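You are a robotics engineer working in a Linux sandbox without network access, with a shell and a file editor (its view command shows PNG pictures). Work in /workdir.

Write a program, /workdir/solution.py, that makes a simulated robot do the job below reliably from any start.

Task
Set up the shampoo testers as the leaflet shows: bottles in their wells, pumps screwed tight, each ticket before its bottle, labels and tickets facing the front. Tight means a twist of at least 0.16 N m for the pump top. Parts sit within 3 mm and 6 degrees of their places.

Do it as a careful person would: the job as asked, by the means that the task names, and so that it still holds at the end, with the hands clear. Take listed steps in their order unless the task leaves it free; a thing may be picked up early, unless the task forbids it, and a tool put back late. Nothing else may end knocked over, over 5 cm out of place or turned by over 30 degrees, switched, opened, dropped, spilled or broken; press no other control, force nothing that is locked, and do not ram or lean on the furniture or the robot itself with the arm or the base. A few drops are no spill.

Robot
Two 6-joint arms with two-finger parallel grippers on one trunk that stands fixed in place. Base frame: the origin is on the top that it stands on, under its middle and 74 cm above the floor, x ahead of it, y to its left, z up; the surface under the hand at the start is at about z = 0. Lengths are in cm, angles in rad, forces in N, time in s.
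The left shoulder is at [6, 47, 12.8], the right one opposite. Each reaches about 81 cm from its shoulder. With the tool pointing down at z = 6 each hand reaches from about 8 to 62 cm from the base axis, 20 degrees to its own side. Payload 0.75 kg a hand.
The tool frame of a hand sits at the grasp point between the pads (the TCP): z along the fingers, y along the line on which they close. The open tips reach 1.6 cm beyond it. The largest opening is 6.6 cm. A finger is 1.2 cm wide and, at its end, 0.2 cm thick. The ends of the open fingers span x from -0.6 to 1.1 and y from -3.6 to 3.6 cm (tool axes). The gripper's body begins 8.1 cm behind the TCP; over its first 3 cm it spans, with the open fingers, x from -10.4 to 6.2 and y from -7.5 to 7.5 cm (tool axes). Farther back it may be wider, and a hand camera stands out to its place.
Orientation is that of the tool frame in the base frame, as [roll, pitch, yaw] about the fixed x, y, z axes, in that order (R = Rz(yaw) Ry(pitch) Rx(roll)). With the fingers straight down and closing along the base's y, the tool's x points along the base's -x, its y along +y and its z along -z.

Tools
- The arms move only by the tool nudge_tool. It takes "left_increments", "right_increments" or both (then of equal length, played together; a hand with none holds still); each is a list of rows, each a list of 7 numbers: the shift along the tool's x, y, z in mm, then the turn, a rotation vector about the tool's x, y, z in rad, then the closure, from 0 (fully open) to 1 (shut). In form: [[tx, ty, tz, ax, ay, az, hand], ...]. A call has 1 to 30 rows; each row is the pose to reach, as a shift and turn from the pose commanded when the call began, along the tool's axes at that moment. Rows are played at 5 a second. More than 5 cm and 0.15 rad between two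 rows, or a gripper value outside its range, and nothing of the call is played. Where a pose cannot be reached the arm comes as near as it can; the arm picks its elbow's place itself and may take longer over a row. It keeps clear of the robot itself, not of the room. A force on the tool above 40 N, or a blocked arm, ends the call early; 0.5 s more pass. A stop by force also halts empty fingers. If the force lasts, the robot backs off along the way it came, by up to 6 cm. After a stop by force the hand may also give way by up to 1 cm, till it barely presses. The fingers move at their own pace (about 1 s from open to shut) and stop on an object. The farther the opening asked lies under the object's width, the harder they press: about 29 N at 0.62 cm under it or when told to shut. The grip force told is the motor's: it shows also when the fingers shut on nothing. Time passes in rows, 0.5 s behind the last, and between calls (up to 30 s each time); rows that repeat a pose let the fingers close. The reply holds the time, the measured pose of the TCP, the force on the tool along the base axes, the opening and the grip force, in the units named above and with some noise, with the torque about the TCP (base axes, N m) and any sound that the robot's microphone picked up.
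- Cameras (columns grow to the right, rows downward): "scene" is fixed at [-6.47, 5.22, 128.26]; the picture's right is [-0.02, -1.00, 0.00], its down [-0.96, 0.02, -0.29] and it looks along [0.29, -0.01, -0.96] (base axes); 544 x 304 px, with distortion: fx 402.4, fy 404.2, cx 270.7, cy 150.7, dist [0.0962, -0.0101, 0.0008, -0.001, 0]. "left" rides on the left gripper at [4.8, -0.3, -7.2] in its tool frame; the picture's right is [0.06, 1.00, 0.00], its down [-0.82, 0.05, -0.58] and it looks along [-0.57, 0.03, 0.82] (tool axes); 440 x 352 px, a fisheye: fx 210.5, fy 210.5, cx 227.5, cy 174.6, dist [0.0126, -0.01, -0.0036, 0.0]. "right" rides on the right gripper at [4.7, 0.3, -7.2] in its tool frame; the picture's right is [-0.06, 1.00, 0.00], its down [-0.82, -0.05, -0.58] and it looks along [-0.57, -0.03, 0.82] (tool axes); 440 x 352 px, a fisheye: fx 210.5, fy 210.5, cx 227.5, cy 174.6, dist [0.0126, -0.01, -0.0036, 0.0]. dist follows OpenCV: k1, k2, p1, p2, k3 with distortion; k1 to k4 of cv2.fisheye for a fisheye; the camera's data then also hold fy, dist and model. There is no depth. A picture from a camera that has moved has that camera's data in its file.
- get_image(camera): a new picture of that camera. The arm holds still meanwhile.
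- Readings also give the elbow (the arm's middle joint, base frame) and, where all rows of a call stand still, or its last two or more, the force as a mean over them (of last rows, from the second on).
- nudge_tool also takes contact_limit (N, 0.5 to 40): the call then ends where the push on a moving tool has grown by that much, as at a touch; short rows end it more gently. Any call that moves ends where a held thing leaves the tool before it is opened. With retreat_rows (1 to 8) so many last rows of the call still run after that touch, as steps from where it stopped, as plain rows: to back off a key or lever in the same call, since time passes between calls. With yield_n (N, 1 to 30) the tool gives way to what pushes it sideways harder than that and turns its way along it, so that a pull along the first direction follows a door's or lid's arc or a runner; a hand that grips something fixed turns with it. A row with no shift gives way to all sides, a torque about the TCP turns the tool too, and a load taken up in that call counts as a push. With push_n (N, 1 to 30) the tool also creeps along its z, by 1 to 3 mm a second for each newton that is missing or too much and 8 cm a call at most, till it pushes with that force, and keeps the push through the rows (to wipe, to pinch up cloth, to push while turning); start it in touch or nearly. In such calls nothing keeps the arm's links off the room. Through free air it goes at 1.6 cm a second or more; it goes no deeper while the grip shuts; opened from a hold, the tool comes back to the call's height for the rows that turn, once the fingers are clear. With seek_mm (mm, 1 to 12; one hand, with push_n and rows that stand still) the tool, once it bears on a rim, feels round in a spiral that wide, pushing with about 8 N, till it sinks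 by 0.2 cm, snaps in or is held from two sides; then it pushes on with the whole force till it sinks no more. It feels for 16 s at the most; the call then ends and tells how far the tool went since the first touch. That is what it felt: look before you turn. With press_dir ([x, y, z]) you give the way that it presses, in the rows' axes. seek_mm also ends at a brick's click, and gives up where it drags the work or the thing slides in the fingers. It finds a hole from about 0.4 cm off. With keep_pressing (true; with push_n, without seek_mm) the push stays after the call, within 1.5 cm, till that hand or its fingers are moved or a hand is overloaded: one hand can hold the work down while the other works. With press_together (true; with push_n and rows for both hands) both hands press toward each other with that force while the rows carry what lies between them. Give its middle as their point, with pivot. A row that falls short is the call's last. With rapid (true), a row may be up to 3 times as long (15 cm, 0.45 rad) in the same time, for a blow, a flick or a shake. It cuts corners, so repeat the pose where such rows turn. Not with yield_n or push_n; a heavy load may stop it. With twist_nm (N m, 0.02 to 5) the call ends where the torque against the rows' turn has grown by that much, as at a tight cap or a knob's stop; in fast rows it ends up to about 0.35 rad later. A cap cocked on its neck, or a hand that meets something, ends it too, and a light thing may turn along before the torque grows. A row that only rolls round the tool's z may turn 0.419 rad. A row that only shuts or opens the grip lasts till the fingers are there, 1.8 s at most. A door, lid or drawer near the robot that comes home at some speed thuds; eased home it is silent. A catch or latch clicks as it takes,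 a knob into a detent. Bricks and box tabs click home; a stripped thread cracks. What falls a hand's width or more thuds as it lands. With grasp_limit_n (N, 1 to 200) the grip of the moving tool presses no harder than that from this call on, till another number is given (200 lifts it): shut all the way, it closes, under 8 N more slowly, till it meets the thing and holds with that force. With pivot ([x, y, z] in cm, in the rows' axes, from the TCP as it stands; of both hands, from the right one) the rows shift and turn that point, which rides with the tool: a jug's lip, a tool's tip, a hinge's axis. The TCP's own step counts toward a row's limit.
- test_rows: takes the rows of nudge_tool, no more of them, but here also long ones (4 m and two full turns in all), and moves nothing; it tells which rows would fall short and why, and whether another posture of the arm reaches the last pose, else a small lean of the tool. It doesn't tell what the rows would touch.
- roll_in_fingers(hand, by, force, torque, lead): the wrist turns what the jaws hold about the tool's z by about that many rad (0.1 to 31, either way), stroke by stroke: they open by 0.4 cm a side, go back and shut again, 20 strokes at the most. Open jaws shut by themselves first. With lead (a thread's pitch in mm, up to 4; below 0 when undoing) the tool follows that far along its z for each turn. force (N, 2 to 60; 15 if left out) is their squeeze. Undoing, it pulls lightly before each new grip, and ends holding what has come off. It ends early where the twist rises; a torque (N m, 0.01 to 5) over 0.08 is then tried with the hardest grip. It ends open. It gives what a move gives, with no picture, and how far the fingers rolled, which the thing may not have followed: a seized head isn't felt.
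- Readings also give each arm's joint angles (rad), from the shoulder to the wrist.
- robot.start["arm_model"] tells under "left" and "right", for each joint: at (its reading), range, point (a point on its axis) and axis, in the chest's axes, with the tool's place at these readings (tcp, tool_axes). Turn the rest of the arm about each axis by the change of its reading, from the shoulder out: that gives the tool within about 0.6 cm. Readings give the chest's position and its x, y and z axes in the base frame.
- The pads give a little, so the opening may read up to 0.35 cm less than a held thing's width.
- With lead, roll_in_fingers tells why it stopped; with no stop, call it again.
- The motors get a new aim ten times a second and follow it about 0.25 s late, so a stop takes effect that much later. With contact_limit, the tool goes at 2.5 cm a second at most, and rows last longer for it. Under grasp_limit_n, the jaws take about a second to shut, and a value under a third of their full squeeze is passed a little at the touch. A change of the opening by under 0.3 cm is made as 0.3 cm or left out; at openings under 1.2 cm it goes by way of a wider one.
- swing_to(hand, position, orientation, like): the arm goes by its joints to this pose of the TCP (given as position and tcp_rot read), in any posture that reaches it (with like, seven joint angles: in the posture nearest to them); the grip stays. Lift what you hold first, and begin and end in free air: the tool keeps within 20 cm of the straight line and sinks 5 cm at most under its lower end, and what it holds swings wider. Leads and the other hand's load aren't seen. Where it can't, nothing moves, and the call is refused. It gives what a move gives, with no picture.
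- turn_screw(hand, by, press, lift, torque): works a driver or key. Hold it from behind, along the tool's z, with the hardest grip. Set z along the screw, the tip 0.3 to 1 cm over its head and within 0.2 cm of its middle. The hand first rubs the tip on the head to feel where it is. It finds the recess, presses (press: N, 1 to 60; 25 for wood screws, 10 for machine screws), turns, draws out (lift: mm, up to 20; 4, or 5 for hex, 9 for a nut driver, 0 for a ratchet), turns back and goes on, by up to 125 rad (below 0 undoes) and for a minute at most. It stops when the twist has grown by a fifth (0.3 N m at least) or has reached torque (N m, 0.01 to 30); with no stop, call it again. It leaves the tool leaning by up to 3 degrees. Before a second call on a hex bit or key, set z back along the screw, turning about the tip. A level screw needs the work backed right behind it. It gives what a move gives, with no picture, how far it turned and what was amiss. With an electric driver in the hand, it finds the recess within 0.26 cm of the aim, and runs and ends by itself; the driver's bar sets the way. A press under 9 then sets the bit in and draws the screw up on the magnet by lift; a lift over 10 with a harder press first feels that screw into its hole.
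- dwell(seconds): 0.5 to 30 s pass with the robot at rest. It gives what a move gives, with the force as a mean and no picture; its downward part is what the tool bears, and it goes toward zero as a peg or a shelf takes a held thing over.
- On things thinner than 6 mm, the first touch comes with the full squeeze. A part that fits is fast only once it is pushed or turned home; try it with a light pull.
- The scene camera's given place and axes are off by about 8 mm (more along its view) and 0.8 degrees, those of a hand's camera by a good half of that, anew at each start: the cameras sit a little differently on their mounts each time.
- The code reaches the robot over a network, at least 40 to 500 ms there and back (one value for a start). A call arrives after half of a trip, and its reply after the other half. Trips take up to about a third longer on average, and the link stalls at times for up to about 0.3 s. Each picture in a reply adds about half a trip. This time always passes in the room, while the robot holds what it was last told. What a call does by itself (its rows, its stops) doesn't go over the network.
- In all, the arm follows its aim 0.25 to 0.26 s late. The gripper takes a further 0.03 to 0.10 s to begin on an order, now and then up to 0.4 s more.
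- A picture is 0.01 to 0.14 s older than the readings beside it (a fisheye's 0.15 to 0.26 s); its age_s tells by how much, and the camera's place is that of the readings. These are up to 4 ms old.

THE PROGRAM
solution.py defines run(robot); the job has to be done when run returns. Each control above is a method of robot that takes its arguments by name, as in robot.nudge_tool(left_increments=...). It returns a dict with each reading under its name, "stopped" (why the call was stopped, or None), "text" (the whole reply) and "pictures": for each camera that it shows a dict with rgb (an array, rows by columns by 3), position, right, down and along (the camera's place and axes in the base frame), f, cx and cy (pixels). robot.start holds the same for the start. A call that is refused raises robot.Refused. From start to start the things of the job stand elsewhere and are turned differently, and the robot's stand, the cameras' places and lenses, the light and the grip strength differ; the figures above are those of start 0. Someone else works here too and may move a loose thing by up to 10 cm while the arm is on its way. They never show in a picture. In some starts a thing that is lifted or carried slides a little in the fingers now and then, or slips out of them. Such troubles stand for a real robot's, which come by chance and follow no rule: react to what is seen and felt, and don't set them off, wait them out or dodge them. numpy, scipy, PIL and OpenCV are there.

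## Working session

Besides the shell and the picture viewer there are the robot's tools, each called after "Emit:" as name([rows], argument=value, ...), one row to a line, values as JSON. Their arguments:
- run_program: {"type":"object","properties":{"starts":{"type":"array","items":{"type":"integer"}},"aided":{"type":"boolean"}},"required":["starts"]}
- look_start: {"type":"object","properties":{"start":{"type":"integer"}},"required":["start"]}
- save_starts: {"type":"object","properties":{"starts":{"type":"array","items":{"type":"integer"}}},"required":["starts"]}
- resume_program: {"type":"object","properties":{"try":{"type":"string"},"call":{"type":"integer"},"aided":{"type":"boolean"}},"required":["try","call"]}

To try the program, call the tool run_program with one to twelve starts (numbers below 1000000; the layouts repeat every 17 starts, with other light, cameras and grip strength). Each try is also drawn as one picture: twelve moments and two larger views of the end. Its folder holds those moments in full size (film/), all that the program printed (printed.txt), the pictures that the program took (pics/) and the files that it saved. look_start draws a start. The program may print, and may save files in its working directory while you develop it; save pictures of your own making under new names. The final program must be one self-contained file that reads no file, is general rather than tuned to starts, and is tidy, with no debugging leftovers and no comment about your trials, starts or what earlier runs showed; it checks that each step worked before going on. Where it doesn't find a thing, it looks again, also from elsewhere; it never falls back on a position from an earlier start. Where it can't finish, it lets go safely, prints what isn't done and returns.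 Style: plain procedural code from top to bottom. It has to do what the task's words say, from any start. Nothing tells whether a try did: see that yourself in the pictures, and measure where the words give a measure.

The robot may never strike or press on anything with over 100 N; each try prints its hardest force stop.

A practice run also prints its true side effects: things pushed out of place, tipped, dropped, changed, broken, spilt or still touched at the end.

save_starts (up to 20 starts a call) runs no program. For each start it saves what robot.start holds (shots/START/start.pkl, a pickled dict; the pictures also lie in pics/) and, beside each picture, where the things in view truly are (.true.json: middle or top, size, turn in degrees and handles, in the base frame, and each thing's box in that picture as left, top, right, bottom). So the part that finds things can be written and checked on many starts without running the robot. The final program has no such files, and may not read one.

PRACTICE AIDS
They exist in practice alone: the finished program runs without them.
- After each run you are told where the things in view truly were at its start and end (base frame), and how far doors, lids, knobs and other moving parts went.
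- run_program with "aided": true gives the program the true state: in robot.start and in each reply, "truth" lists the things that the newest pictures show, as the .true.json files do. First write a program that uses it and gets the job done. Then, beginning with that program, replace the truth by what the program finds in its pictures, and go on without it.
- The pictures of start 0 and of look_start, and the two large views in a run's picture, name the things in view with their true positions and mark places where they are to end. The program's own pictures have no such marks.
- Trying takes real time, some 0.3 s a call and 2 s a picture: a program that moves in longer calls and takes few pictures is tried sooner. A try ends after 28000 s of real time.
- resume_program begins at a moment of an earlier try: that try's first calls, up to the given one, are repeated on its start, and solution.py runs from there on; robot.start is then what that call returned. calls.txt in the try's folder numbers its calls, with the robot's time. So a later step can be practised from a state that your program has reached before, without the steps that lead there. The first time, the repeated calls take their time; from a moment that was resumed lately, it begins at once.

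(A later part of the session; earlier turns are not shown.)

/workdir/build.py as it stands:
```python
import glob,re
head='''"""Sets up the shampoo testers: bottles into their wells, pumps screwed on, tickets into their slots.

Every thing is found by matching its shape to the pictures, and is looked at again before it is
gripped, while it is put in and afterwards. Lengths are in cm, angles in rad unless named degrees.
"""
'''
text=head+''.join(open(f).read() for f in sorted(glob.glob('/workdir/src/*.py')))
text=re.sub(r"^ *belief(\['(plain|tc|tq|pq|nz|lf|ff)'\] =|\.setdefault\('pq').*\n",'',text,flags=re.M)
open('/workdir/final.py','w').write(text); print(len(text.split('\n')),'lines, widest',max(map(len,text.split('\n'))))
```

View /workdir/runs/063_start164/film.png

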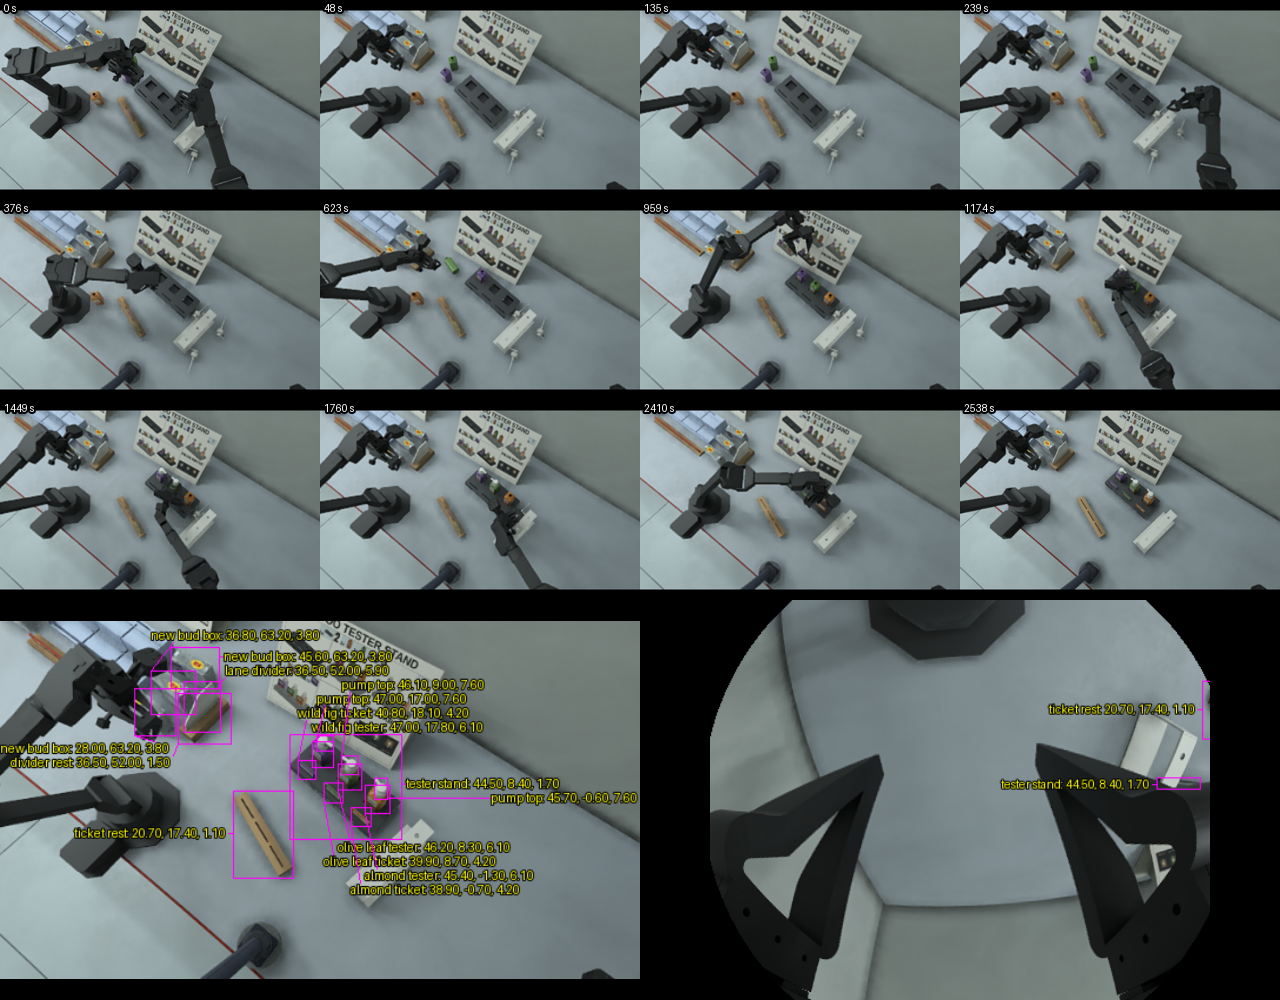

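```bash
cd /workdir && cat runs/063_start164/printed.txt | cut -c1-200 | grep -v '^$' | sed -n '60,84p;412,480p'; cat src/m_screw.py
```

```text
  99   240   plan_move pump 3 stand -> <right tilt80 w3.1 c2.3 final> 
  99   240  put_in_place fig bottle stand
  99   240   locate fig bottle -> True 
  99   240   plan_move fig bottle stand -> <left tilt0 w4.3 c0.0 final> 
  99   240   pick_up fig bottle <left tilt0 w4.3 c0.0 final>
 104   262    look#16 stand:10/145! fig bott:77/112 
 107   266    look#17 stand:6/117! fig bott:73/128 
 110   271    grip fig bottle open 4.37 tipz 5.7 Fz 0.1
 113   274    look#18 stand:8/144! fig bott:85/121 
 113   274   put_down fig bottle <left tilt0 w4.3 c0.0 final>
 116   279    look#19 fig bott:91/120 stand:3/314! est[-9.58 1.68 6.14 yaw-0 tilt0] true[-10.58 -5.24 foot6.0 yaw-2 tilt0]
 122   286    look#20 fig bott:92/120 stand:3/314! est[-9.46 1.74 5.50 yaw-0 tilt0] true[-10.38 -5.22 foot5.4 yaw-3 tilt0]
 126   290    look#21 fig bott:90/120 stand:3/312! est[-9.47 1.77 5.44 yaw0 tilt0] true[-10.48 -5.23 foot5.3 yaw-2 tilt0]
 130   295   put_down -> False 
 130   295   put_down fig bottle <left tilt0 w4.3 c0.0 final>
 133   299    look#22 stand:7/141! fig bott:89/120 
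 138   304    look#23 stand:8/143! fig bott:87/120 
 145   315    lower 0 -> True 0.06 Fz 14.9
 150   320    look#24 stand:10/154! fig bott:78/112 
 153   326   look#25 stand:7/273! 
 156   331   look#26 stand:9/244! 
 159   337   look#27 stand:6/285! 
 159   337   find stand -> True 
 159   337   recheck_fixtures  -> None 
 159   337   locate fig bottle -> True 
 866  1804   pick_up pump 3 <right tilt70 w3.1 c2.1 final>
 870  1813    look#161 pump 3:73/135~0.2,6 
 871  1816    settle 0.30 [0.17 0.04 0.23]
 873  1817    look#162 pump 3:77/133~0.1,4 
 876  1822    grip pump 3 open 3.01 tipz 1.1 Fz 0.1
 879  1825    look#163 pump 3:59/104~0.2,4 
 879  1825   put_down pump 3 <right tilt70 w3.1 c2.1 final>
 882  1832    look#164 pump 3:80/97~0.3,3 almond b:0/0! est[9.40 1.59 22.46 yaw-40 tilt2] 
 890  1843    look#165 pump 3:76/97 almond b:0/0! est[9.55 1.85 20.16 yaw-40 tilt1] 
 895  1851    lower 3.4 -> True 2.90 Fz 2.1
 897  1852    look#166 pump 3:73/67 almond b:86/79~0.2,1 est[9.59 1.74 13.46 yaw-40 tilt0] 
 902  1858    look#167 pump 3:69/67 almond b:79/81 est[9.50 1.91 13.54 yaw-39 tilt1] 
 904  1862    lower 1.2 -> True 0.78 Fz 2.9
 905  1864    lower 0 -> False 0.71 Fz 7.4
 910  1870    look#168 stand:88/53 pump 3:65/86~0.5,5 est[-0.03 0.02 10.50 yaw-42 tilt5] 
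 910  1870   locate pump 3 -> True 
 910  1870  tighten pump 3
 915  1881   look#169 stand:90/169 almond b:94/33 pump 3:75/26 est[9.49 1.69 0.79 yaw0 tilt1] true[9.57 1.94 foot0.8 yaw0 tilt0]
 915  1881   see_nozzle True [ 1.36  0.73 69.  ] [-0.01  0.11 10.5 ] yaw-110 sum1.2 true[yaw-111 top14.7 tilt6]
 919  1891   look#170 stand:87/165 almond b:96/29~0.2,2 pump 3:79/78 est[9.54 1.76 0.90 yaw-1 tilt1] true[9.57 1.94 foot0.8 yaw0 tilt0]
 923  1898   seat_pump right pump 3
 925  1901    dip [ 0.19 -0.15  0.84] Fz -1.7
 927  1905    dip [-0.1   0.11  0.67] Fz 3.3
 929  1909    dip [-0.32 -0.04  0.64] Fz 4.3
 931  1913    dip [ 0.19 -0.02  0.4 ] Fz 1.4
 933  1917    dip [-0.13  0.23  0.69] Fz 4.1
 935  1921    dip [ 0.06 -0.22  0.59] Fz 2.9
 937  1925    dip [0.13 0.16 0.67] Fz 3.7
 939  1929    dip [-0.02 -0.16  0.06] Fz 0.1
 940  1930    lower 0 -> True 0.05 Fz 0.5
 942  1933   roll 2.74@0.13 did 0.44 True z12.67 Mz-0.08 open2.98 g33.1
 944  1940   roll 1.20@0.22 did 0.63 True z12.74 Mz-0.03 open3.01 g32.8
 950  1951   look#171 stand:87/168 almond b:95/37 pump 3:83/24 est[9.47 1.73 0.91 yaw-2 tilt1] true[9.49 1.73 foot0.8 yaw-3 tilt0]
 950  1951   see_nozzle True [1.36 0.51 0.  ] [ 0.02 -0.03  9.93] yaw-171 sum1.1 true[yaw-175 top13.9 tilt0]
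 954  1965   look#172 stand:83/215 almond b:94/24 pump 3:89/54 est[9.44 1.75 0.91 yaw-3 tilt1] true[9.49 1.73 foot0.8 yaw-3 tilt0]
 960  1974   roll 3.30@0.13 did 0.23 True z12.90 Mz-0.03 open3.13 g33.0
 961  1983   roll 1.20@0.22 did 1.19 False z12.95 Mz0.1 open3.1 g32.9
 968  1999   look#173 stand:87/168 almond b:94/37 pump 3:86/24 est[9.46 1.73 0.92 yaw-3 tilt0] true[9.58 1.74 foot0.8 yaw-4 tilt0]
 968  1999   see_nozzle True [1.33 0.49 9.  ] [ 0.02 -0.03  9.86] yaw100 sum2.7 true[yaw97 top13.8 tilt0]
 972  2009   look#174 stand:76/203 almond b:98/34 pump 3:89/60 est[9.47 1.73 0.92 yaw-4 tilt1] true[9.58 1.74 foot0.8 yaw-4 tilt0]
 978  2022   roll 3.20@0.13 did 1.18 True z12.75 Mz-0.01 open2.98 g33.4
 979  2032   roll 1.20@0.22 did 1.19 False z12.83 Mz0.12 open3.13 g33.2
 985  2041   look#175 stand:88/165 almond b:95/37 pump 3:83/24 est[9.46 1.76 0.92 yaw-1 tilt1] true[9.58 1.84 foot0.8 yaw-1 tilt0]
 985  2041   see_nozzle True [1.37 0.47 3.  ] [ 0.02 -0.03  9.76] yaw-38 sum5.1 true[yaw-40 top13.7 tilt0]
 987  2052   go_to off 0.82 [0.08 0.44 0.69]
 989  2053   look#176 stand:72/194 almond b:98/32 pump 3:88/72 est[9.48 1.77 0.92 yaw-1 tilt1] true[9.58 1.84 foot0.8 yaw-1 tilt0]
 996  2064   settle 0.36 [ 0.02 -0.01  0.35]
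 999  2073   roll 3.30@0.13 did 1.98 True z12.17 Mz-0.01 open2.94 g32.8
1001  2079   roll 1.20@0.22 did 0.43 True z12.21 Mz-0.01 open2.94 g33.0
1007  2090   look#177 stand:89/165 almond b:94/37 pump 3:89/24 est[9.46 1.73 0.92 yaw-3 tilt1] true[9.49 1.73 foot0.8 yaw-3 tilt0]
1007  2090   see_nozzle True [1.34 0.49 6.  ] [ 0.03 -0.01  9.65] yaw178 sum7.6 true[yaw171 top13.6 tilt0]
1011  2104   look#178 stand:85/218 almond b:94/20 pump 3:93/57 est[9.45 1.74 0.92 yaw-3 tilt1] true[9.49 1.73 foot0.8 yaw-3 tilt0]
1019  2116   roll 3.30@0.13 did 0.32 True z12.13 Mz0.02 open3.1 g32.9
1020  2124   roll 1.20@0.22 did 1.19 False z12.02 Mz0.08 open2.98 g32.5
1027  2139   look#179 stand:87/174 almond b:94/37 pump 3:86/24 est[9.47 1.71 0.92 yaw-4 tilt0] true[9.49 1.63 foot0.8 yaw-4 tilt0]
1027  2139   see_nozzle True [1.33 0.49 9.  ] [ 0.01 -0.02  9.49] yaw81 sum9.3 true[yaw76 top13.5 tilt0]
1031  2149   look#180 stand:84/181 almond b:98/34 pump 3:84/58 est[9.51 1.76 0.92 yaw-4 tilt1] true[9.49 1.63 foot0.8 yaw-4 tilt0]
1036  2158   roll 2.85@0.13 did 0.61 True z12.40 Mz-0.02 open2.98 g32.9
1037  2168   roll 1.20@0.22 did 1.19 False z12.38 Mz0.17 open3.1 g33.1
1043  2178   look#181 stand:93/176 almond b:93/38~0.1,3 pump 3:82/25 est[9.46 1.73 0.92 yaw-1 tilt1] true[9.49 1.63 foot0.8 yaw1 tilt0]
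1043  2178   see_nozzle True [1.37 0.47 6.  ] [ 0.02 -0.01  9.46] yaw-27 sum11.2 true[yaw-26 top13.4 tilt0]
1047  2192   look#182 stand:75/208 almond b:98/24 pump 3:80/61 est[9.45 1.73 0.92 yaw0 tilt1] true[9.49 1.63 foot0.8 yaw1 tilt0]
1053  2203   roll 3.30@0.13 did 1.35 True z12.10 Mz-0.02 open3.01 g33.3
1055  2205   roll 1.20@0.22 did 0.06 True z12.12 Mz-0.01 open3.01 g32.5
1057  2206   look#183 stand:74/155 almond b:96/26~0.1,4 est[9.55 1.72 0.85 yaw-4 tilt0] true[9.59 1.64 foot0.8 yaw-4 tilt1]
1058  2210   roll -0.07@0.13 did -0.07 False z12.10 Mz-0.07 open3.01 g33.0
1060  2211   look#184 stand:73/154 almond b:95/26 est[9.59 1.73 0.85 yaw-1 tilt1] true[9.69 1.65 foot0.8 yaw0 tilt2]
1066  2224   look#185 stand:93/215 almond b:95/37 pump 3:82/21 est[9.57 1.81 0.83 yaw-1 tilt1] true[9.58 1.74 foot0.8 yaw-1 tilt0]
1066  2224   see_nozzle True [ 1.31  0.45 -3.  ] [ 0.02 -0.    9.37] yaw-106 sum12.5 true[yaw-107 top13.4 tilt0]


# ---------------------------------------------------------------- screwing the pumps on
# The fingers take the collar from above, with the nozzle between them. Turns count clockwise.

SEATED, THREAD = 9.8, 4 * np.pi
COLLAR_GRIP, OVER_NOZZLE = 2.1, 3.8
ROLL_RANGE, LONGEST_ROLL, BENT_ELBOW = 2.65, 3.3, .56
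BINDING, TIGHT = .13, .22


def over_pump(side, pump, height, roll):
    """The tool on the pump's axis with this roll of the wrist; it leans if it has to."""
    point = place(pump)[:3, 3] + [0, 0, COLLAR_GRIP + height]
    axis = unit(np.cross([0, 0, 1], SHOULDER[side] - point))
    for lean in rad(np.arange(0, 18, .25)):
        q = joints_for(side, pose(turn(lean * axis) @ DOWN, point))
        if q[2] > BENT_ELBOW:
            break
    q[5] = MIRROR[side] * roll
    return forward(side, q) @ nodes[side]['T']


def roll_of(side):
    return MIRROR[side] * true_joints(side)[5]


def grip_roll(side, pump):
    """The roll that has the nozzle between the fingers and leaves the most room to turn."""
    x, y = (inv(over_pump(side, pump, 0, 0)) @ place(pump))[:2, 1]
    return max((np.arctan2(y, x) + ROLL_RANGE + .15) % np.pi - .15, 0) - ROLL_RANGE


def turn_pump(pump, angle):
    turn_node(pump, -angle, 'pump')
    bottle = nodes[pump]['parent']
    belief['screwed'][bottle] = belief['screwed'].get(bottle, 0) + angle


def see_nozzle(robot, side, pump):
    """From straight above, the nozzle shows white on the dark stand. Tells whether it did."""
    poses = sorted(viewpoints(side, apply(place(pump), [0, 0, 3]), 18, 6),
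                   key=lambda T: norm(inverse(side, T) - true_joints(side)))
    if not any(travel(robot, side, T) for T in poses[:4]):
        return False
    nodes[pump]['kind'] = 'pump axis'
    view = look(robot, side, [nodes[pump]['parent'], pump], .45)
    angles = rad(np.arange(-180, 180, 3))
    nozzle = apply(front_face(0), patch_of((-.25, .25), 3.1, (1.9, 2.6)))
    rays = np.array([apply(place(pump) @ pose(rz(-a)), nozzle) for a in angles])
    white = sample(view['image'].min(2), pixels(view, rays)).mean(1)
    best = angles[white.argmax()]
    elsewhere = white[abs(wrap(angles - best)) > .5].max()
    belief['nz'] = (white.max(), elsewhere, np.degrees(best))
    seen = len(view['found']) == 2 and white.max() > 1.3 * elsewhere
    turn_pump(pump, best * seen)
    return seen


def grip_collar(robot, side, pump):
    """Tells whether the fingers have come down round the pump and hold its collar."""
    roll = grip_roll(side, pump)
    if not travel(robot, side, over_pump(side, pump, OVER_NOZZLE, roll)):
        return False
    look(robot, side, [nodes[pump]['parent'], pump], .45)
    if all(reach(robot, side, over_pump(side, pump, height, roll), tolerance)
           for height, tolerance in ((OVER_NOZZLE - .6, .4), (0, .18))):
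        reply = set_opening(robot, side, 0, grasp_limit_n=200)
        if abs(reply[side + '_opening'] - 2 * COLLAR_RADIUS) < .35:
            return True
    leave_collar(robot, side, pump)
    return False


def leave_collar(robot, side, pump):
    relax(robot, side)
    set_opening(robot, side, FULL_OPENING)
    loosen(pump, spread((.05, .05, .2), 1))
    loosen(nodes[pump]['parent'], spread((.1, .1, FIXED), (.5, .5, 3)))
    slide(robot, side, over_pump(side, pump, OVER_NOZZLE, roll_of(side)))


def roll_hand(robot, side, angle, speed, twist):
    """Turns the hand about its own axis, bearing down a little. Tells whether the twist rose."""
    T = forward(side, true_joints(side))
    path = [inverse(side, shift(z=-.1 * a) @ T @ pose(rz(a))) for a in np.linspace(0, angle, 12)]
    return bool(play(robot, side, path, speed, driven=0, twist_nm=twist)['stopped'])


def seat_pump(robot, side, pump):
    """A gripped pump that stands cocked on the neck is dipped till it sinks over the thread."""
    bottle, T = nodes[pump]['parent'], nodes[pump]['T']
    seat = flat_pose(0, 0, yaw_of(T), SEATED)
    held = relative(bottle, side) @ pose(seat[:3, :3], apply(T, [0, 0, .5]) - [0, 0, .5])
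    held[1, 3] = 0
    add_node(pump, held, GRIP_PLAY, side, 'pump')
    plan = dict(side=side, grasp=dict(T=inv(held), width=2 * COLLAR_RADIUS), support=bottle, to=seat)
    dip_in(robot, pump, plan, 1.1, .1)
    lower(robot, pump, plan, 0)
    add_node(pump, shift(z=.15) @ seat, SEAT_PLAY['pump'], bottle, 'pump')
    belief['screwed'][bottle] = 0


def screw(robot, side, pump):
    """One stroke: briskly till the thread binds, then slowly. Tells whether it ended tight."""
    start = roll_of(side)
    tight = (roll_hand(robot, side, min(ROLL_RANGE - .2 - start, LONGEST_ROLL), 4.2, BINDING)
             and roll_hand(robot, side, np.clip(ROLL_RANGE - roll_of(side), 0, 1.2), 1.5, TIGHT)
             and belief['screwed'][nodes[pump]['parent']] + roll_of(side) - start > THREAD - 1.5)
    turn_pump(pump, roll_of(side) - start)
    return tight


def square_up(robot, side, pump):
    """Screwing turns the bottle in its well; it is turned back by the pump, which takes no force."""
    bottle = nodes[pump]['parent']
    for _ in range(3):
        loosen(bottle, spread((.05, .05, FIXED), (.5, .5, 3)))
        look(robot, side, [bottle], .45)
        askew = yaw_of(nodes[bottle]['T'])
        if abs(askew) < rad(1.2):
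            break
        roll_hand(robot, side, np.clip(askew, -.12, .12), .8, BINDING)
        turn_node(bottle, -np.clip(askew, -.12, .12), bottle)


def tighten(robot, pump):
    """Screws a seated pump tight and leaves its bottle square. Tells whether both are so."""
    side = min(MIRROR, key=lambda s: norm(SHOULDER[s] - place(pump)[:3, 3]))
    bottle, misses = nodes[pump]['parent'], 0
    set_opening(robot, side, FULL_OPENING)
    for _ in range(16):
        if not see_nozzle(robot, side, pump):
            misses += 1
            if misses == 3:
                lose(pump)
                break
        elif bottle in belief['tight'] and abs(yaw_of(nodes[bottle]['T'])) < rad(3):
            return True
        elif grip_collar(robot, side, pump):
            if nodes[pump]['T'][2, 3] > SEATED + .45:
                seat_pump(robot, side, pump)
            if bottle in belief['tight'] or screw(robot, side, pump):
                belief['tight'].add(bottle)
                square_up(robot, side, pump)
            leave_collar(robot, side, pump)
    return False
```

```bash
cd /workdir && sed -i "s/(('nodes',n),('belief',b),('hands',c))/(('nodes',a),('belief',b),('hands',c))/; s/'J',4/'J',2/" tmp/reg.py && OMP_NUM_THREADS=1 timeout 570 python tmp/reg.py tmp/src_ctx13a src 'runs/063_start161/cp_plan*p.pkl'
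```

```text
063_start161/cp_plan120p.pkl | None | l [ 0.8  0.6 -1.6] c3.3 >None [ 12. -15.] 40s 5s
063_start161/cp_plan561p.pkl | None | None 36s 105s
063_start161/cp_plan588p.pkl | None | None 35s 103s
063_start161/cp_plan616p.pkl | None | None 36s 101s
9 174.11045742034912 342.7455503940582
```

```bash
cd /workdir && (OMP_NUM_THREADS=1 python tmp/reg.py tmp/src_ctx13a src $(ls runs/*/cp_plan*.pkl | grep -v -E '063_start161/cp_plan(561|588|616)') > tmp/reg.out 2>&1; echo done >> tmp/reg.out)
```

```text
Still running in the background as job /tmp/bash_jobs.1000/bf7d579b4f23 (pid 15111).
```

```bash
cd /workdir && cat tmp/reg.out | cut -c1-200
```

```text
059_start137/cp_plan317o.pkl | None | None 0s 0s
059_start138/cp_plan152f.pkl | None | None 0s 0s
063_start161/cp_plan120p.pkl | None | l [ 0.8  0.6 -1.6] c3.3 >None [ 12. -15.] 37s 4s
063_start164/cp_plan796p.pkl | r [ 1.  -0.  -6.1] c4.5 >None [ 36. -27.] | r [ 1.  -0.  -6.1] c7.5 >None [ 36. -27.] 7s 7s
063_start164/cp_plan844p.pkl | r [ 0.4 -0.9 -5.8] c4.3 >None [ 45. -27.] | r [ 0.6 -0.8 -7.1] c5.6 >None [ 45. -27.] 2s 3s
304 1063.3307156562805 1084.4117422103882
done
```

```bash
cd /workdir && python build.py && cp final.py solution.py && cp final.py tmp/final_v3.py && cp -r src tmp/src_v3 && diff tmp/final_v2.py final.py | head -120
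```

```text
2449 lines, widest 108
1264c1264,1272
< def can_carry(side, name, grasp, start, end, room):
---
> def is_hemmed_in(side, name, grasp, start, room):
>     """Whether no plain way leads the held part up into free air."""
>     load = filling(name, inv(grasp['T']))
>     return not any(forward(side, path[-1])[2, 3] > 15
>                    and path_is_clear(side, path, grasp['width'], room, load, .75)
>                    for path in ways_out(side, inverse(side, start @ grasp['T']), [1.5]))
> 
> 
> def can_carry(side, name, grasp, start, end, room, cramped):
1268c1276
<     return find_path(side, a, b, grasp['width'], room, load, upright) is not None
---
>     return find_path(side, a, b, grasp['width'], room, load, upright, cramped) is not None
1292c1300
<     rooms = {side: obstacles(side, [name]) for side in MIRROR}
---
>     rooms, lifted = {side: obstacles(side, [name]) for side in MIRROR}, shift(z=LIFT[kind]) @ T
1300,1302c1308,1311
<         for cost, side, grasp, X in sorted(options, key=lambda option: option[0])[:20]:
<             if can_carry(side, name, grasp, shift(z=LIFT[kind]) @ T, shift(z=height) @ X, rooms[side]):
<                 return dict(cost=cost, side=side, grasp=grasp, start=T, support=under,
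---
>         options = sorted(options, key=lambda option: option[0])[:20]
>         for cramped, (cost, side, grasp, X) in product((False, True), options):
>             if can_carry(side, name, grasp, lifted, shift(z=height) @ X, rooms[side], cramped):
>                 return dict(cost=cost + 3 * cramped, side=side, grasp=grasp, start=T, support=under,
1318c1327,1329
<     picks, ends = distinct(picks, 10), distinct(ends, 24 if kind == 'pump' else 90)
---
>     picks = distinct([(cost + 3 * is_hemmed_in(side, name, grasp, lifted, rooms[side]), side, grasp)
>                       for cost, side, grasp in distinct(picks, 30)], 10)
>     ends = distinct(ends, 24 if kind == 'pump' else 90)
1435a1447,1450
> def room_with_top():
>     return room_of(boxes_of(things()) + [(shift(z=-50), np.array([99., 99, 50]), 0)])
> 
> 
1437c1452
<     """The likeliest middles, at any height, of a patch of this colour and size."""
---
>     """The likeliest middles of a patch of this colour and size that rests on or against something."""
1439c1454
<     room, scores = room_of(boxes_of(things())), []
---
>     room, scores = room_with_top(), []
1442,1444c1457,1459
<         free = (gaps(points, room) > .2).reshape(GRID.shape[:2])
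<         scores.append(cv2.GaussianBlur(votes(views, masks, colour, z), (0, 0), size / 3 / CELL)
<                       * free * allowed)
---
>         gap, layer = gaps(points, room).reshape(GRID.shape[:2]), votes(views, masks, colour, z)
>         middle, round_it = (cv2.GaussianBlur(layer, (0, 0), blur / CELL) for blur in (size / 3, size))
>         scores.append((middle - round_it) * (gap > .2) * (gap < size + 1) * allowed)
1446c1461
<     while len(found) < count and scores.max() > .05:
---
>     while len(found) < count and scores.max() > .04:
1594,1595c1609,1610
<         free = gaps(np.array([[*collar, 0]]), room_of(boxes_of(things()))).min() > 1
<         if names and free and fit['quality'] > .45 and 1 < collar[2] < 4:
---
>         gap = gaps(np.array([[*collar, 0]]), room_of(boxes_of(things())))[0]
>         if names and gap > .3 and fit['quality'] > (.45 if gap > 1 else .7) and 1 < collar[2] < 4:
1607,1608c1622
<     room = room_of(boxes_of(things()) + [(shift(z=-50), np.array([99., 99, 50]), 0)])
<     tilts = range(0, {'ticket': 91, 'bottle': 121, 'pump': 181}[part], 30)
---
>     room, tilts = room_with_top(), range(0, {'ticket': 91, 'bottle': 121, 'pump': 181}[part], 30)
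```

Emit:
run_program(starts=[167,168,169,170,171,172,173,174,178])

```text
start 167: the program ran to its end; ended at 1478 s after 758 calls; force stops 0; side effects: none; picture: runs/064_start167/film.png
truly, at the start (base frame, cm): tester stand middle [37.2, -2.2, 1.7], turned -72.0 degrees; wild fig tester middle [35.9, 23.5, 5.3], turned 22.0 degrees; wild fig ticket middle [23.0, -1.0, 3.1], turned -90.0 degrees; olive leaf tester middle [49.3, 22.8, 5.3], turned -128.0 degrees; olive leaf ticket middle [23.0, -8.5, 3.1], turned -90.0 degrees; almond tester middle [18.5, 16.8, 5.3], turned -61.0 degrees; almond ticket middle [23.0, 6.5, 3.1], turned -90.0 degrees; pump top middle [18.7, -26.4, 1.3], turned 165.0 degrees; pump top middle [15.5, -18.6, 1.3], turned -156.0 degrees; ticket rest middle [23.0, -1.0, 1.1], turned -90.0 degrees; pump holder middle [36.1, -29.9, 4.9], turned -92.0 degrees; lane divider middle [36.5, 37.0, 5.9], turned 0.0 degrees; leaflet middle [63.7, -7.3, 13.3], turned -92.0 degrees; divider rest middle [36.5, 37.0, 1.5], turned 0.0 degrees; new bud box middle [36.8, 48.2, 3.8], turned -93.0 degrees; new bud box middle [28.0, 48.2, 3.8], turned 86.0 degrees
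truly, at the end (base frame, cm): tester stand middle [37.2, -2.2, 1.7], turned -72.0 degrees; wild fig tester middle [36.1, 7.5, 6.1], turned -73.0 degrees; wild fig ticket middle [30.0, 5.4, 4.2], turned -72.0 degrees; olive leaf tester middle [38.9, -1.8, 6.1], turned -72.0 degrees; olive leaf ticket middle [32.8, -3.5, 4.2], turned -73.0 degrees; almond tester middle [41.7, -10.8, 6.1], turned -73.0 degrees; almond ticket middle [35.7, -12.5, 4.2], turned -72.0 degrees; pump top middle [36.1, 8.2, 7.6], turned -179.0 degrees; pump top middle [41.9, -10.1, 7.6], turned 163.0 degrees; pump top middle [38.5, -1.2, 7.6], turned -150.0 degrees; new bud box middle [28.0, 48.2, 3.8], turned 86.0 degrees; lane divider middle [36.5, 37.0, 5.9], turned 0.0 degrees; new bud box middle [36.8, 48.2, 3.8], turned -93.0 degrees; divider rest middle [36.5, 37.0, 1.5], turned 0.0 degrees; pump holder middle [36.1, -29.9, 4.9], turned -92.0 degrees; new bud box middle [45.6, 48.2, 3.8], turned -82.0 degrees
The testers are set up.

start 168: the program ran to its end; ended at 1568 s after 740 calls; force stops 0; side effects: none; picture: runs/064_start168/film.png
truly, at the start (base frame, cm): tester stand middle [29.5, -1.0, 1.7], turned -90.0 degrees; wild fig tester middle [31.9, 23.4, 5.3], turned -76.0 degrees; wild fig ticket middle [14.0, 1.7, 3.1], turned -104.0 degrees; olive leaf tester middle [43.0, 16.4, 5.3], turned -111.0 degrees; olive leaf ticket middle [12.1, -5.5, 3.1], turned -104.0 degrees; almond tester middle [18.5, 23.9, 5.3], turned 3.0 degrees; almond ticket middle [15.9, 9.0, 3.1], turned -104.0 degrees; pump top middle [43.7, 0.8, 1.3], turned -90.0 degrees; pump top middle [21.7, -31.7, 1.3], turned -4.0 degrees; pump top middle [28.2, -29.5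, 1.2], turned 48.0 degrees; ticket rest middle [14.0, 1.7, 1.1], turned -104.0 degrees; pump holder middle [25.1, -25.7, 4.9], turned -89.0 degrees; leaflet middle [58.6, 1.0, 13.3], turned -86.0 degrees; lane divider middle [31.5, 37.0, 5.9], turned 0.0 degrees; divider rest middle [31.5, 37.0, 1.5], turned 0.0 degrees
truly, at the end (base frame, cm): tester stand middle [29.5, -1.0, 1.7], turned -90.0 degrees; wild fig tester middle [31.3, 8.5, 6.1], turned -91.0 degrees; wild fig ticket middle [24.9, 8.6, 4.2], turned -90.0 degrees; olive leaf tester middle [31.3, -0.9, 6.1], turned -90.0 degrees; olive leaf ticket middle [24.9, -0.9, 4.2], turned -90.0 degrees; almond tester middle [31.3, -10.5, 6.1], turned -92.0 degrees; almond ticket middle [24.9, -10.6, 4.2], turned -90.0 degrees; pump top middle [31.9, -0.5, 7.6], turned 127.0 degrees; pump top middle [30.7, 8.2, 7.6], turned -59.0 degrees; pump top middle [31.3, -9.8, 7.6], turned -179.0 degrees; new bud box middle [23.0, 48.2, 3.8], turned 86.0 degrees; lane divider middle [31.5, 37.0, 5.9], turned 0.0 degrees; new bud box middle [31.8, 48.2, 3.8], turned -93.0 degrees; divider rest middle [31.5, 37.0, 1.5], turned 0.0 degrees; pump holder middle [25.1, -25.7, 4.9], turned -89.0 degrees; new bud box middle [40.6, 48.2, 3.8], turned -82.0 degrees
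The testers are set up.

start 169: the program ran to its end; ended at 1365 s after 756 calls; force stops 0; side effects: none; picture: runs/064_start169/film.png
truly, at the start (base frame, cm): tester stand middle [35.3, 13.3, 1.7], turned -90.0 degrees; wild fig tester middle [34.1, 40.6, 5.3], turned -68.0 degrees; wild fig ticket middle [20.3, 16.8, 3.1], turned -81.0 degrees; olive leaf tester middle [50.6, 37.1, 5.3], turned -150.0 degrees; olive leaf ticket middle [21.4, 9.4, 3.1], turned -81.0 degrees; almond tester middle [23.7, 33.7, 5.3], turned -34.0 degrees; almond ticket middle [19.2, 24.2, 3.1], turned -81.0 degrees; pump top middle [31.4, -19.3, 0.8], turned -124.0 degrees; pump top middle [48.9, 6.9, 1.3], turned -19.0 degrees; pump top middle [19.0, -3.9, 1.3], turned -7.0 degrees; lane divider middle [36.5, 52.0, 5.9], turned 0.0 degrees; divider rest middle [36.5, 52.0, 1.5], turned 0.0 degrees; new bud box middle [36.8, 63.2, 3.8], turned -93.0 degrees; new bud box middle [28.0, 63.2, 3.8], turned 86.0 degrees; new bud box middle [45.6, 63.2, 3.8], turned -82.0 degrees; pump holder middle [35.1, -11.0, 4.9], turned -85.0 degrees
truly, at the end (base frame, cm): tester stand middle [35.3, 13.3, 1.7], turned -90.0 degrees; wild fig tester middle [37.2, 22.8, 6.1], turned -90.0 degrees; wild fig ticket middle [30.8, 22.9, 4.2], turned -90.0 degrees; olive leaf tester middle [37.2, 13.2, 6.1], turned -92.0 degrees; olive leaf ticket middle [30.7, 13.4, 4.2], turned -90.0 degrees; almond tester middle [37.0, 3.8, 6.1], turned -91.0 degrees; almond ticket middle [30.7, 3.7, 4.2], turned -90.0 degrees; pump top middle [37.2, 4.5, 7.6], turned 164.0 degrees; pump top middle [37.5, 13.9, 7.6], turned 156.0 degrees; pump top middle [37.4, 23.5, 7.6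], turned 164.0 degrees; lane divider middle [36.5, 52.0, 5.9], turned 0.0 degrees; new bud box middle [28.0, 63.2, 3.8], turned 86.0 degrees; divider rest middle [36.5, 52.0, 1.5], turned 0.0 degrees; new bud box middle [36.8, 63.2, 3.8], turned -93.0 degrees; ticket rest middle [20.1, 16.9, 1.1], turned -82.0 degrees; new bud box middle [45.6, 63.2, 3.8], turned -82.0 degrees
The testers are set up.

start 170: the program ran to its end; ended at 1451 s after 782 calls; force stops 0; side effects: none; picture: runs/064_start170/film.png
truly, at the start (base frame, cm): tester stand middle [40.1, -0.7, 1.7], turned -93.0 degrees; wild fig tester middle [33.3, 19.0, 5.3], turned -68.0 degrees; wild fig ticket middle [28.6, 0.0, 3.1], turned -93.0 degrees; olive leaf tester middle [46.2, 30.6, 5.3], turned -146.0 degrees; olive leaf ticket middle [28.2, -7.5, 3.1], turned -93.0 degrees; almond tester middle [23.0, 23.1, 5.3], turned 61.0 degrees; almond ticket middle [29.1, 7.4, 3.1], turned -93.0 degrees; pump top middle [23.0, 3.6, 1.3], turned -50.0 degrees; pump top middle [22.6, -19.7, 1.3], turned -175.0 degrees; pump top middle [29.2, -15.6, 0.8], turned 51.0 degrees; pump holder middle [39.7, -24.2, 4.9], turned -93.0 degrees; ticket rest middle [28.6, 0.0, 1.1], turned -93.0 degrees; leaflet middle [61.2, 10.6, 13.3], turned -92.0 degrees; lane divider middle [36.5, 42.0, 5.9], turned 0.0 degrees; divider rest middle [36.5, 42.0, 1.5], turned 0.0 degrees; new bud box middle [36.8, 53.2, 3.8], turned -93.0 degrees
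truly, at the end (base frame, cm): tester stand middle [40.1, -0.7, 1.7], turned -93.0 degrees; wild fig tester middle [42.5, 8.6, 6.1], turned -97.0 degrees; wild fig ticket middle [36.1, 9.0, 4.2], turned -93.0 degrees; olive leaf tester middle [41.9, -0.9, 6.1], turned -93.0 degrees; olive leaf ticket middle [35.5, -0.5, 4.2], turned -93.0 degrees; almond tester middle [41.2, -10.4, 6.1], turned -93.0 degrees; almond ticket middle [35.0, -10.0, 4.2], turned -93.0 degrees; pump top middle [41.5, -9.7, 7.6], turned 163.0 degrees; pump top middle [42.6, 9.3, 7.6], turned 170.0 degrees; pump top middle [42.0, -0.1, 7.6], turned 174.0 degrees; new bud box middle [28.0, 53.2, 3.8], turned 86.0 degrees; lane divider middle [36.5, 42.0, 5.9], turned 0.0 degrees; new bud box middle [36.8, 53.2, 3.8], turned -93.0 degrees; divider rest middle [36.5, 42.0, 1.5], turned 0.0 degrees; new bud box middle [45.6, 53.2, 3.8], turned -82.0 degrees; pump holder middle [39.7, -24.3, 4.9], turned -93.0 degrees
The testers are set up.

start 171: the program ran to its end; ended at 1855 s after 783 calls; force stops 0; side effects: none; picture: runs/064_start171/film.png
truly, at the start (base frame, cm): tester stand middle [40.1, 8.1, 1.7], turned 77.0 degrees; wild fig tester middle [34.6, 30.2, 5.3], turned 113.0 degrees; wild fig ticket middle [20.1, 13.1, 3.1], turned -63.0 degrees; olive leaf tester middle [44.0, 33.2, 5.3], turned -127.0 degrees; olive leaf ticket middle [23.5, 6.4, 3.1], turned -63.0 degrees; almond tester middle [17.8, 30.8, 5.3], turned 14.0 degrees; almond ticket middle [16.7, 19.8, 3.1], turned -63.0 degrees; pump top middle [13.1, -19.8, 1.3], turned -58.0 degrees; pump top middle [47.2, -19.5, 1.3], turned -93.0 degrees; pump top middle [17.8, -16.6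, 1.3], turned -179.0 degrees; lane divider middle [36.5, 47.0, 5.9], turned 0.0 degrees; divider rest middle [36.5, 47.0, 1.5], turned 0.0 degrees; pump holder middle [27.8, -18.7, 4.9], turned -85.0 degrees; new bud box middle [45.6, 58.2, 3.8], turned -82.0 degrees; new bud box middle [36.8, 58.2, 3.8], turned -93.0 degrees; new bud box middle [28.0, 58.2, 3.8], turned 86.0 degrees
truly, at the end (base frame, cm): tester stand middle [40.1, 8.1, 1.7], turned 77.0 degrees; wild fig tester middle [36.2, -0.7, 6.1], turned 75.0 degrees; wild fig ticket middle [42.4, -2.3, 4.2], turned 77.0 degrees; olive leaf tester middle [38.3, 8.6, 6.1], turned 75.0 degrees; olive leaf ticket middle [44.5, 6.9, 4.2], turned 76.0 degrees; almond tester middle [40.5, 17.9, 6.1], turned 77.0 degrees; almond ticket middle [46.8, 16.3, 4.2], turned 77.0 degrees; pump top middle [38.5, 9.3, 7.6], turned 166.0 degrees; pump top middle [36.5, 0.0, 7.6], turned 157.0 degrees; pump top middle [41.1, 17.5, 7.6], turned 60.0 degrees; lane divider middle [36.5, 47.0, 5.9], turned 0.0 degrees; new bud box middle [28.0, 58.2, 3.8], turned 86.0 degrees; divider rest middle [36.5, 47.0, 1.5], turned 0.0 degrees; new bud box middle [36.8, 58.2, 3.8], turned -93.0 degrees; pump holder middle [27.8, -18.8, 4.9], turned -84.0 degrees; new bud box middle [45.6, 58.2, 3.8], turned -82.0 degrees
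The testers are set up.

start 172: the program ran to its end; ended at 1685 s after 822 calls; force stops 0; side effects: none; picture: runs/064_start172/film.png
truly, at the start (base frame, cm): tester stand middle [37.8, 9.2, 1.7], turned -88.0 degrees; wild fig tester middle [37.7, 35.6, 5.3], turned -89.0 degrees; wild fig ticket middle [18.3, 15.7, 3.1], turned -64.0 degrees; olive leaf tester middle [45.0, 34.4, 5.3], turned -54.0 degrees; olive leaf ticket middle [21.6, 8.9, 3.1], turned -64.0 degrees; almond tester middle [28.5, 33.4, 5.3], turned 23.0 degrees; almond ticket middle [15.1, 22.4, 3.1], turned -64.0 degrees; pump top middle [6.2, -15.9, 1.3], turned 20.0 degrees; pump top middle [15.0, 8.0, 1.3], turned -127.0 degrees; pump top middle [35.6, -15.4, 1.7], turned -97.0 degrees; lane divider middle [36.5, 47.0, 5.9], turned 0.0 degrees; pump holder middle [26.3, -15.9, 4.9], turned -104.0 degrees; divider rest middle [36.5, 47.0, 1.5], turned 0.0 degrees; ticket rest middle [18.3, 15.7, 1.1], turned -64.0 degrees; new bud box middle [28.0, 58.2, 3.8], turned 86.0 degrees; new bud box middle [36.8, 58.2, 3.8], turned -93.0 degrees
truly, at the end (base frame, cm): tester stand middle [37.8, 9.2, 1.7], turned -88.0 degrees; wild fig tester middle [39.3, 18.8, 6.1], turned -89.0 degrees; wild fig ticket middle [32.9, 18.5, 4.2], turned -88.0 degrees; olive leaf tester middle [39.5, 9.3, 6.1], turned -88.0 degrees; olive leaf ticket middle [33.1, 9.1, 4.2], turned -88.0 degrees; almond tester middle [40.0, -0.3, 6.1], turned -88.0 degrees; almond ticket middle [33.6, -0.3, 4.2], turned -88.0 degrees; pump top middle [39.9, 18.5, 7.6], turned 62.0 degrees; pump top middle [39.7, 10.0, 7.6], turned 165.0 degrees; pump top middle [40.2, 0.4, 7.6],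 turned 159.0 degrees; new bud box middle [28.0, 58.2, 3.8], turned 86.0 degrees; lane divider middle [36.5, 47.0, 5.9], turned 0.0 degrees; divider rest middle [36.5, 47.0, 1.5], turned 0.0 degrees; new bud box middle [36.8, 58.2, 3.8], turned -93.0 degrees; new bud box middle [45.6, 58.2, 3.8], turned -82.0 degrees; pump holder middle [26.3, -15.9, 4.9], turned -104.0 degrees
The testers are set up.

start 173: the program ran to its end; ended at 1457 s after 752 calls; force stops 0; side effects: none; picture: runs/064_start173/film.png
truly, at the start (base frame, cm): tester stand middle [28.2, 2.8, 1.7], turned -92.0 degrees; wild fig tester middle [42.9, 15.8, 5.3], turned -74.0 degrees; wild fig ticket middle [15.3, -0.9, 3.1], turned -89.0 degrees; olive leaf tester middle [41.7, 28.6, 5.3], turned -145.0 degrees; olive leaf ticket middle [15.4, -8.4, 3.1], turned -89.0 degrees; almond tester middle [31.2, 24.1, 5.3], turned -12.0 degrees; almond ticket middle [15.2, 6.6, 3.1], turned -89.0 degrees; pump top middle [43.1, -7.9, 1.3], turned -36.0 degrees; pump top middle [44.5, 3.5, 2.3], turned 72.0 degrees; pump top middle [17.5, -25.1, 1.3], turned -68.0 degrees; pump holder middle [24.9, -22.7, 4.9], turned -106.0 degrees; ticket rest middle [15.3, -0.9, 1.1], turned -89.0 degrees; lane divider middle [31.5, 42.0, 5.9], turned 0.0 degrees; leaflet middle [58.4, 5.6, 13.3], turned -91.0 degrees; divider rest middle [31.5, 42.0, 1.5], turned 0.0 degrees; new bud box middle [31.8, 53.2, 3.8], turned -93.0 degrees
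truly, at the end (base frame, cm): tester stand middle [28.2, 2.8, 1.7], turned -92.0 degrees; wild fig tester middle [30.4, 12.1, 6.1], turned -92.0 degrees; wild fig ticket middle [23.9, 12.4, 4.2], turned -92.0 degrees; olive leaf tester middle [29.9, 2.9, 6.1], turned -92.0 degrees; olive leaf ticket middle [23.7, 3.0, 4.2], turned -92.0 degrees; almond tester middle [29.7, -6.8, 6.1], turned -89.0 degrees; almond ticket middle [23.4, -6.5, 4.2], turned -92.0 degrees; pump top middle [29.8, 11.8, 7.6], turned -59.0 degrees; pump top middle [30.4, 3.4, 7.6], turned 140.0 degrees; pump top middle [29.2, -6.2, 7.6], turned -140.0 degrees; new bud box middle [23.0, 53.2, 3.8], turned 86.0 degrees; lane divider middle [31.5, 42.0, 5.9], turned 0.0 degrees; new bud box middle [31.8, 53.2, 3.8], turned -93.0 degrees; divider rest middle [31.5, 42.0, 1.5], turned 0.0 degrees; new bud box middle [40.6, 53.2, 3.8], turned -82.0 degrees; pump holder middle [24.9, -22.7, 4.9], turned -106.0 degrees
The testers are set up.

start 174: the program ran to its end; ended at 1524 s after 788 calls; force stops 0; side effects: none; picture: runs/064_start174/film.png
truly, at the start (base frame, cm): tester stand middle [29.9, 6.3, 1.7], turned -87.0 degrees; wild fig tester middle [29.7, 26.6, 5.3], turned 33.0 degrees; wild fig ticket middle [13.5, 7.1, 3.1], turned -105.0 degrees; olive leaf tester middle [42.5, 27.2, 5.3], turned -84.0 degrees; olive leaf ticket middle [11.6, -0.1, 3.1], turned -105.0 degrees; almond tester middle [21.6, 28.9, 5.3], turned -31.0 degrees; almond ticket middle [15.3, 14.4, 3.1], turned -105.0 degrees; pump top middle [32.3, -31.1, 1.8], turned -175.0 degrees; pump top middle [42.3, -18.4, 1.3], turned -137.0 degrees; pump top middle [9.7, -13.2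, 1.3], turned 159.0 degrees; pump holder middle [29.8, -26.6, 4.9], turned -85.0 degrees; leaflet middle [54.4, -0.8, 13.3], turned -85.0 degrees; lane divider middle [31.5, 42.0, 5.9], turned 0.0 degrees; divider rest middle [31.5, 42.0, 1.5], turned 0.0 degrees; ticket rest middle [13.5, 7.1, 1.1], turned -105.0 degrees; new bud box middle [31.8, 53.2, 3.8], turned -93.0 degrees
truly, at the end (base frame, cm): tester stand middle [29.9, 6.3, 1.7], turned -87.0 degrees; wild fig tester middle [31.3, 15.9, 6.1], turned -89.0 degrees; wild fig ticket middle [24.8, 15.6, 4.2], turned -88.0 degrees; olive leaf tester middle [31.6, 6.5, 6.1], turned -88.0 degrees; olive leaf ticket middle [25.3, 6.0, 4.2], turned -87.0 degrees; almond tester middle [32.1, -3.2, 6.1], turned -87.0 degrees; almond ticket middle [25.7, -3.5, 4.2], turned -88.0 degrees; pump top middle [32.1, -2.5, 7.6], turned 178.0 degrees; pump top middle [31.6, 7.2, 7.6], turned -177.0 degrees; pump top middle [31.4, 16.7, 7.6], turned 174.0 degrees; new bud box middle [23.0, 53.2, 3.8], turned 86.0 degrees; lane divider middle [31.5, 42.0, 5.9], turned 0.0 degrees; new bud box middle [31.8, 53.2, 3.8], turned -93.0 degrees; divider rest middle [31.5, 42.0, 1.5], turned 0.0 degrees; pump holder middle [29.8, -26.6, 4.9], turned -85.0 degrees; new bud box middle [40.6, 53.2, 3.8], turned -82.0 degrees
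The testers are set up.

start 178: the program ran to its end; ended at 1677 s after 881 calls; force stops 0; side effects: none; picture: runs/064_start178/film.png
truly, at the start (base frame, cm): tester stand middle [34.8, 10.4, 1.7], turned -85.0 degrees; wild fig tester middle [33.8, 36.8, 5.3], turned -95.0 degrees; wild fig ticket middle [21.4, 6.4, 3.1], turned -95.0 degrees; olive leaf tester middle [45.5, 34.5, 5.3], turned -135.0 degrees; olive leaf ticket middle [20.7, -1.1, 3.1], turned -95.0 degrees; almond tester middle [20.8, 28.7, 5.3], turned 118.0 degrees; almond ticket middle [22.0, 13.9, 3.1], turned -95.0 degrees; pump top middle [28.8, -19.1, 1.3], turned -95.0 degrees; pump top middle [37.7, -8.6, 1.8], turned -51.0 degrees; pump top middle [45.0, -17.1, 1.3], turned 11.0 degrees; pump holder middle [37.7, -12.9, 4.9], turned -85.0 degrees; ticket rest middle [21.4, 6.4, 1.1], turned -95.0 degrees; lane divider middle [36.5, 47.0, 5.9], turned 0.0 degrees; divider rest middle [36.5, 47.0, 1.5], turned 0.0 degrees; leaflet middle [65.5, 9.8, 13.3], turned -86.0 degrees; new bud box middle [28.0, 58.2, 3.8], turned 86.0 degrees
truly, at the end (base frame, cm): tester stand middle [34.8, 10.4, 1.7], turned -85.0 degrees; wild fig tester middle [35.9, 20.0, 6.1], turned -85.0 degrees; wild fig ticket middle [29.4, 19.4, 4.2], turned -85.0 degrees; olive leaf tester middle [36.6, 10.6, 6.1], turned -85.0 degrees; olive leaf ticket middle [30.2, 9.9, 4.2], turned -85.0 degrees; almond tester middle [37.4, 1.0, 6.1], turned -85.0 degrees; almond ticket middle [31.0, 0.5, 4.2], turned -85.0 degrees; pump top middle [35.6, 20.6, 7.6], turned -148.0 degrees; pump top middle [37.4, 1.8, 7.6], turned 176.0 degrees; pump top middle [36.8, 11.4, 7.6],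 turned 169.0 degrees; lane divider middle [36.5, 47.0, 5.9], turned 0.0 degrees; new bud box middle [28.0, 58.2, 3.8], turned 86.0 degrees; divider rest middle [36.5, 47.0, 1.5], turned 0.0 degrees; new bud box middle [36.8, 58.2, 3.8], turned -93.0 degrees; new bud box middle [45.6, 58.2, 3.8], turned -82.0 degrees; pump holder middle [37.8, -12.8, 4.9], turned -86.0 degrees
The testers are set up.
```

```bash
cd /workdir && python chk.py <<'E'
167 37.2 -2.2 -72 36.1 7.5 -73 30.0 5.4 -72 38.9 -1.8 -72 32.8 -3.5 -73 41.7 -10.8 -73 35.7 -12.5 -72
168 29.5 -1.0 -90 31.3 8.5 -91 24.9 8.6 -90 31.3 -0.9 -90 24.9 -0.9 -90 31.3 -10.5 -92 24.9 -10.6 -90
169 35.3 13.3 -90 37.2 22.8 -90 30.8 22.9 -90 37.2 13.2 -92 30.7 13.4 -90 37.0 3.8 -91 30.7 3.7 -90
170 40.1 -0.7 -93 42.5 8.6 -97 36.1 9.0 -93 41.9 -0.9 -93 35.5 -0.5 -93 41.2 -10.4 -93 35.0 -10.0 -93
171 40.1 8.1 77 36.2 -0.7 75 42.4 -2.3 77 38.3 8.6 75 44.5 6.9 76 40.5 17.9 77 46.8 16.3 77
172 37.8 9.2 -88 39.3 18.8 -89 32.9 18.5 -88 39.5 9.3 -88 33.1 9.1 -88 40.0 -0.3 -88 33.6 -0.3 -88
173 28.2 2.8 -92 30.4 12.1 -92 23.9 12.4 -92 29.9 2.9 -92 23.7 3.0 -92 29.7 -6.8 -89 23.4 -6.5 -92
174 29.9 6.3 -87 31.3 15.9 -89 24.8 15.6 -88 31.6 6.5 -88 25.3 6.0 -87 32.1 -3.2 -87 25.7 -3.5 -88
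178 34.8 10.4 -85 35.9 20.0 -85 29.4 19.4 -85 36.6 10.6 -85 30.2 9.9 -85 37.4 1.0 -85 31.0 0.5 -85
E
cat chk.py
```

```text
167 mm [2.1 1.6 1.5 1.4 1.5 1.7] deg 1.0
168 mm [0.5 1.1 1.1 1.1 0.5 1.1] deg 2.0
169 mm [1.5 1.8 1.8 1.1 0.5 1.1] deg 2.0
170 mm [1.8 1.5 1.2 0.6 1.9 0.7] deg 4.0
171 mm [0.9 1.4 1.4 2.  1.5 0.3] deg 2.0
172 mm [0.9 0.8 0.6 0.8 1.4 1.9] deg 1.0
173 mm [1.8 0.6 1.7 1.5 0.9 1.8] deg 3.0
174 mm [1.5 0.7 1.2 0.7 1.1 0.9] deg 2.0
178 mm [1.9 0.8 0.7 1.  0.9 0.3] deg 0.0
"""dev: stand x y yaw, then fig/olive/almond bottle and ticket x y yaw -> worst errors"""
import sys,numpy as np
for line in sys.stdin:
    v=np.array(line.split(),float); s,(x,y,a),P=int(v[0]),v[1:4],v[4:].reshape(6,3); c,n=np.cos(np.radians(a)),np.sin(np.radians(a))
    d=[np.hypot(*(P[2*k+j,:2]-[x+c*(k-1)*9.5-n*yy,y+n*(k-1)*9.5+c*yy])) for k in range(3) for j,yy in enumerate((1.75,-4.65))]
    print(s,'mm',np.round(10*np.array(d),1),'deg',abs(P[:,2]-a).max())
```

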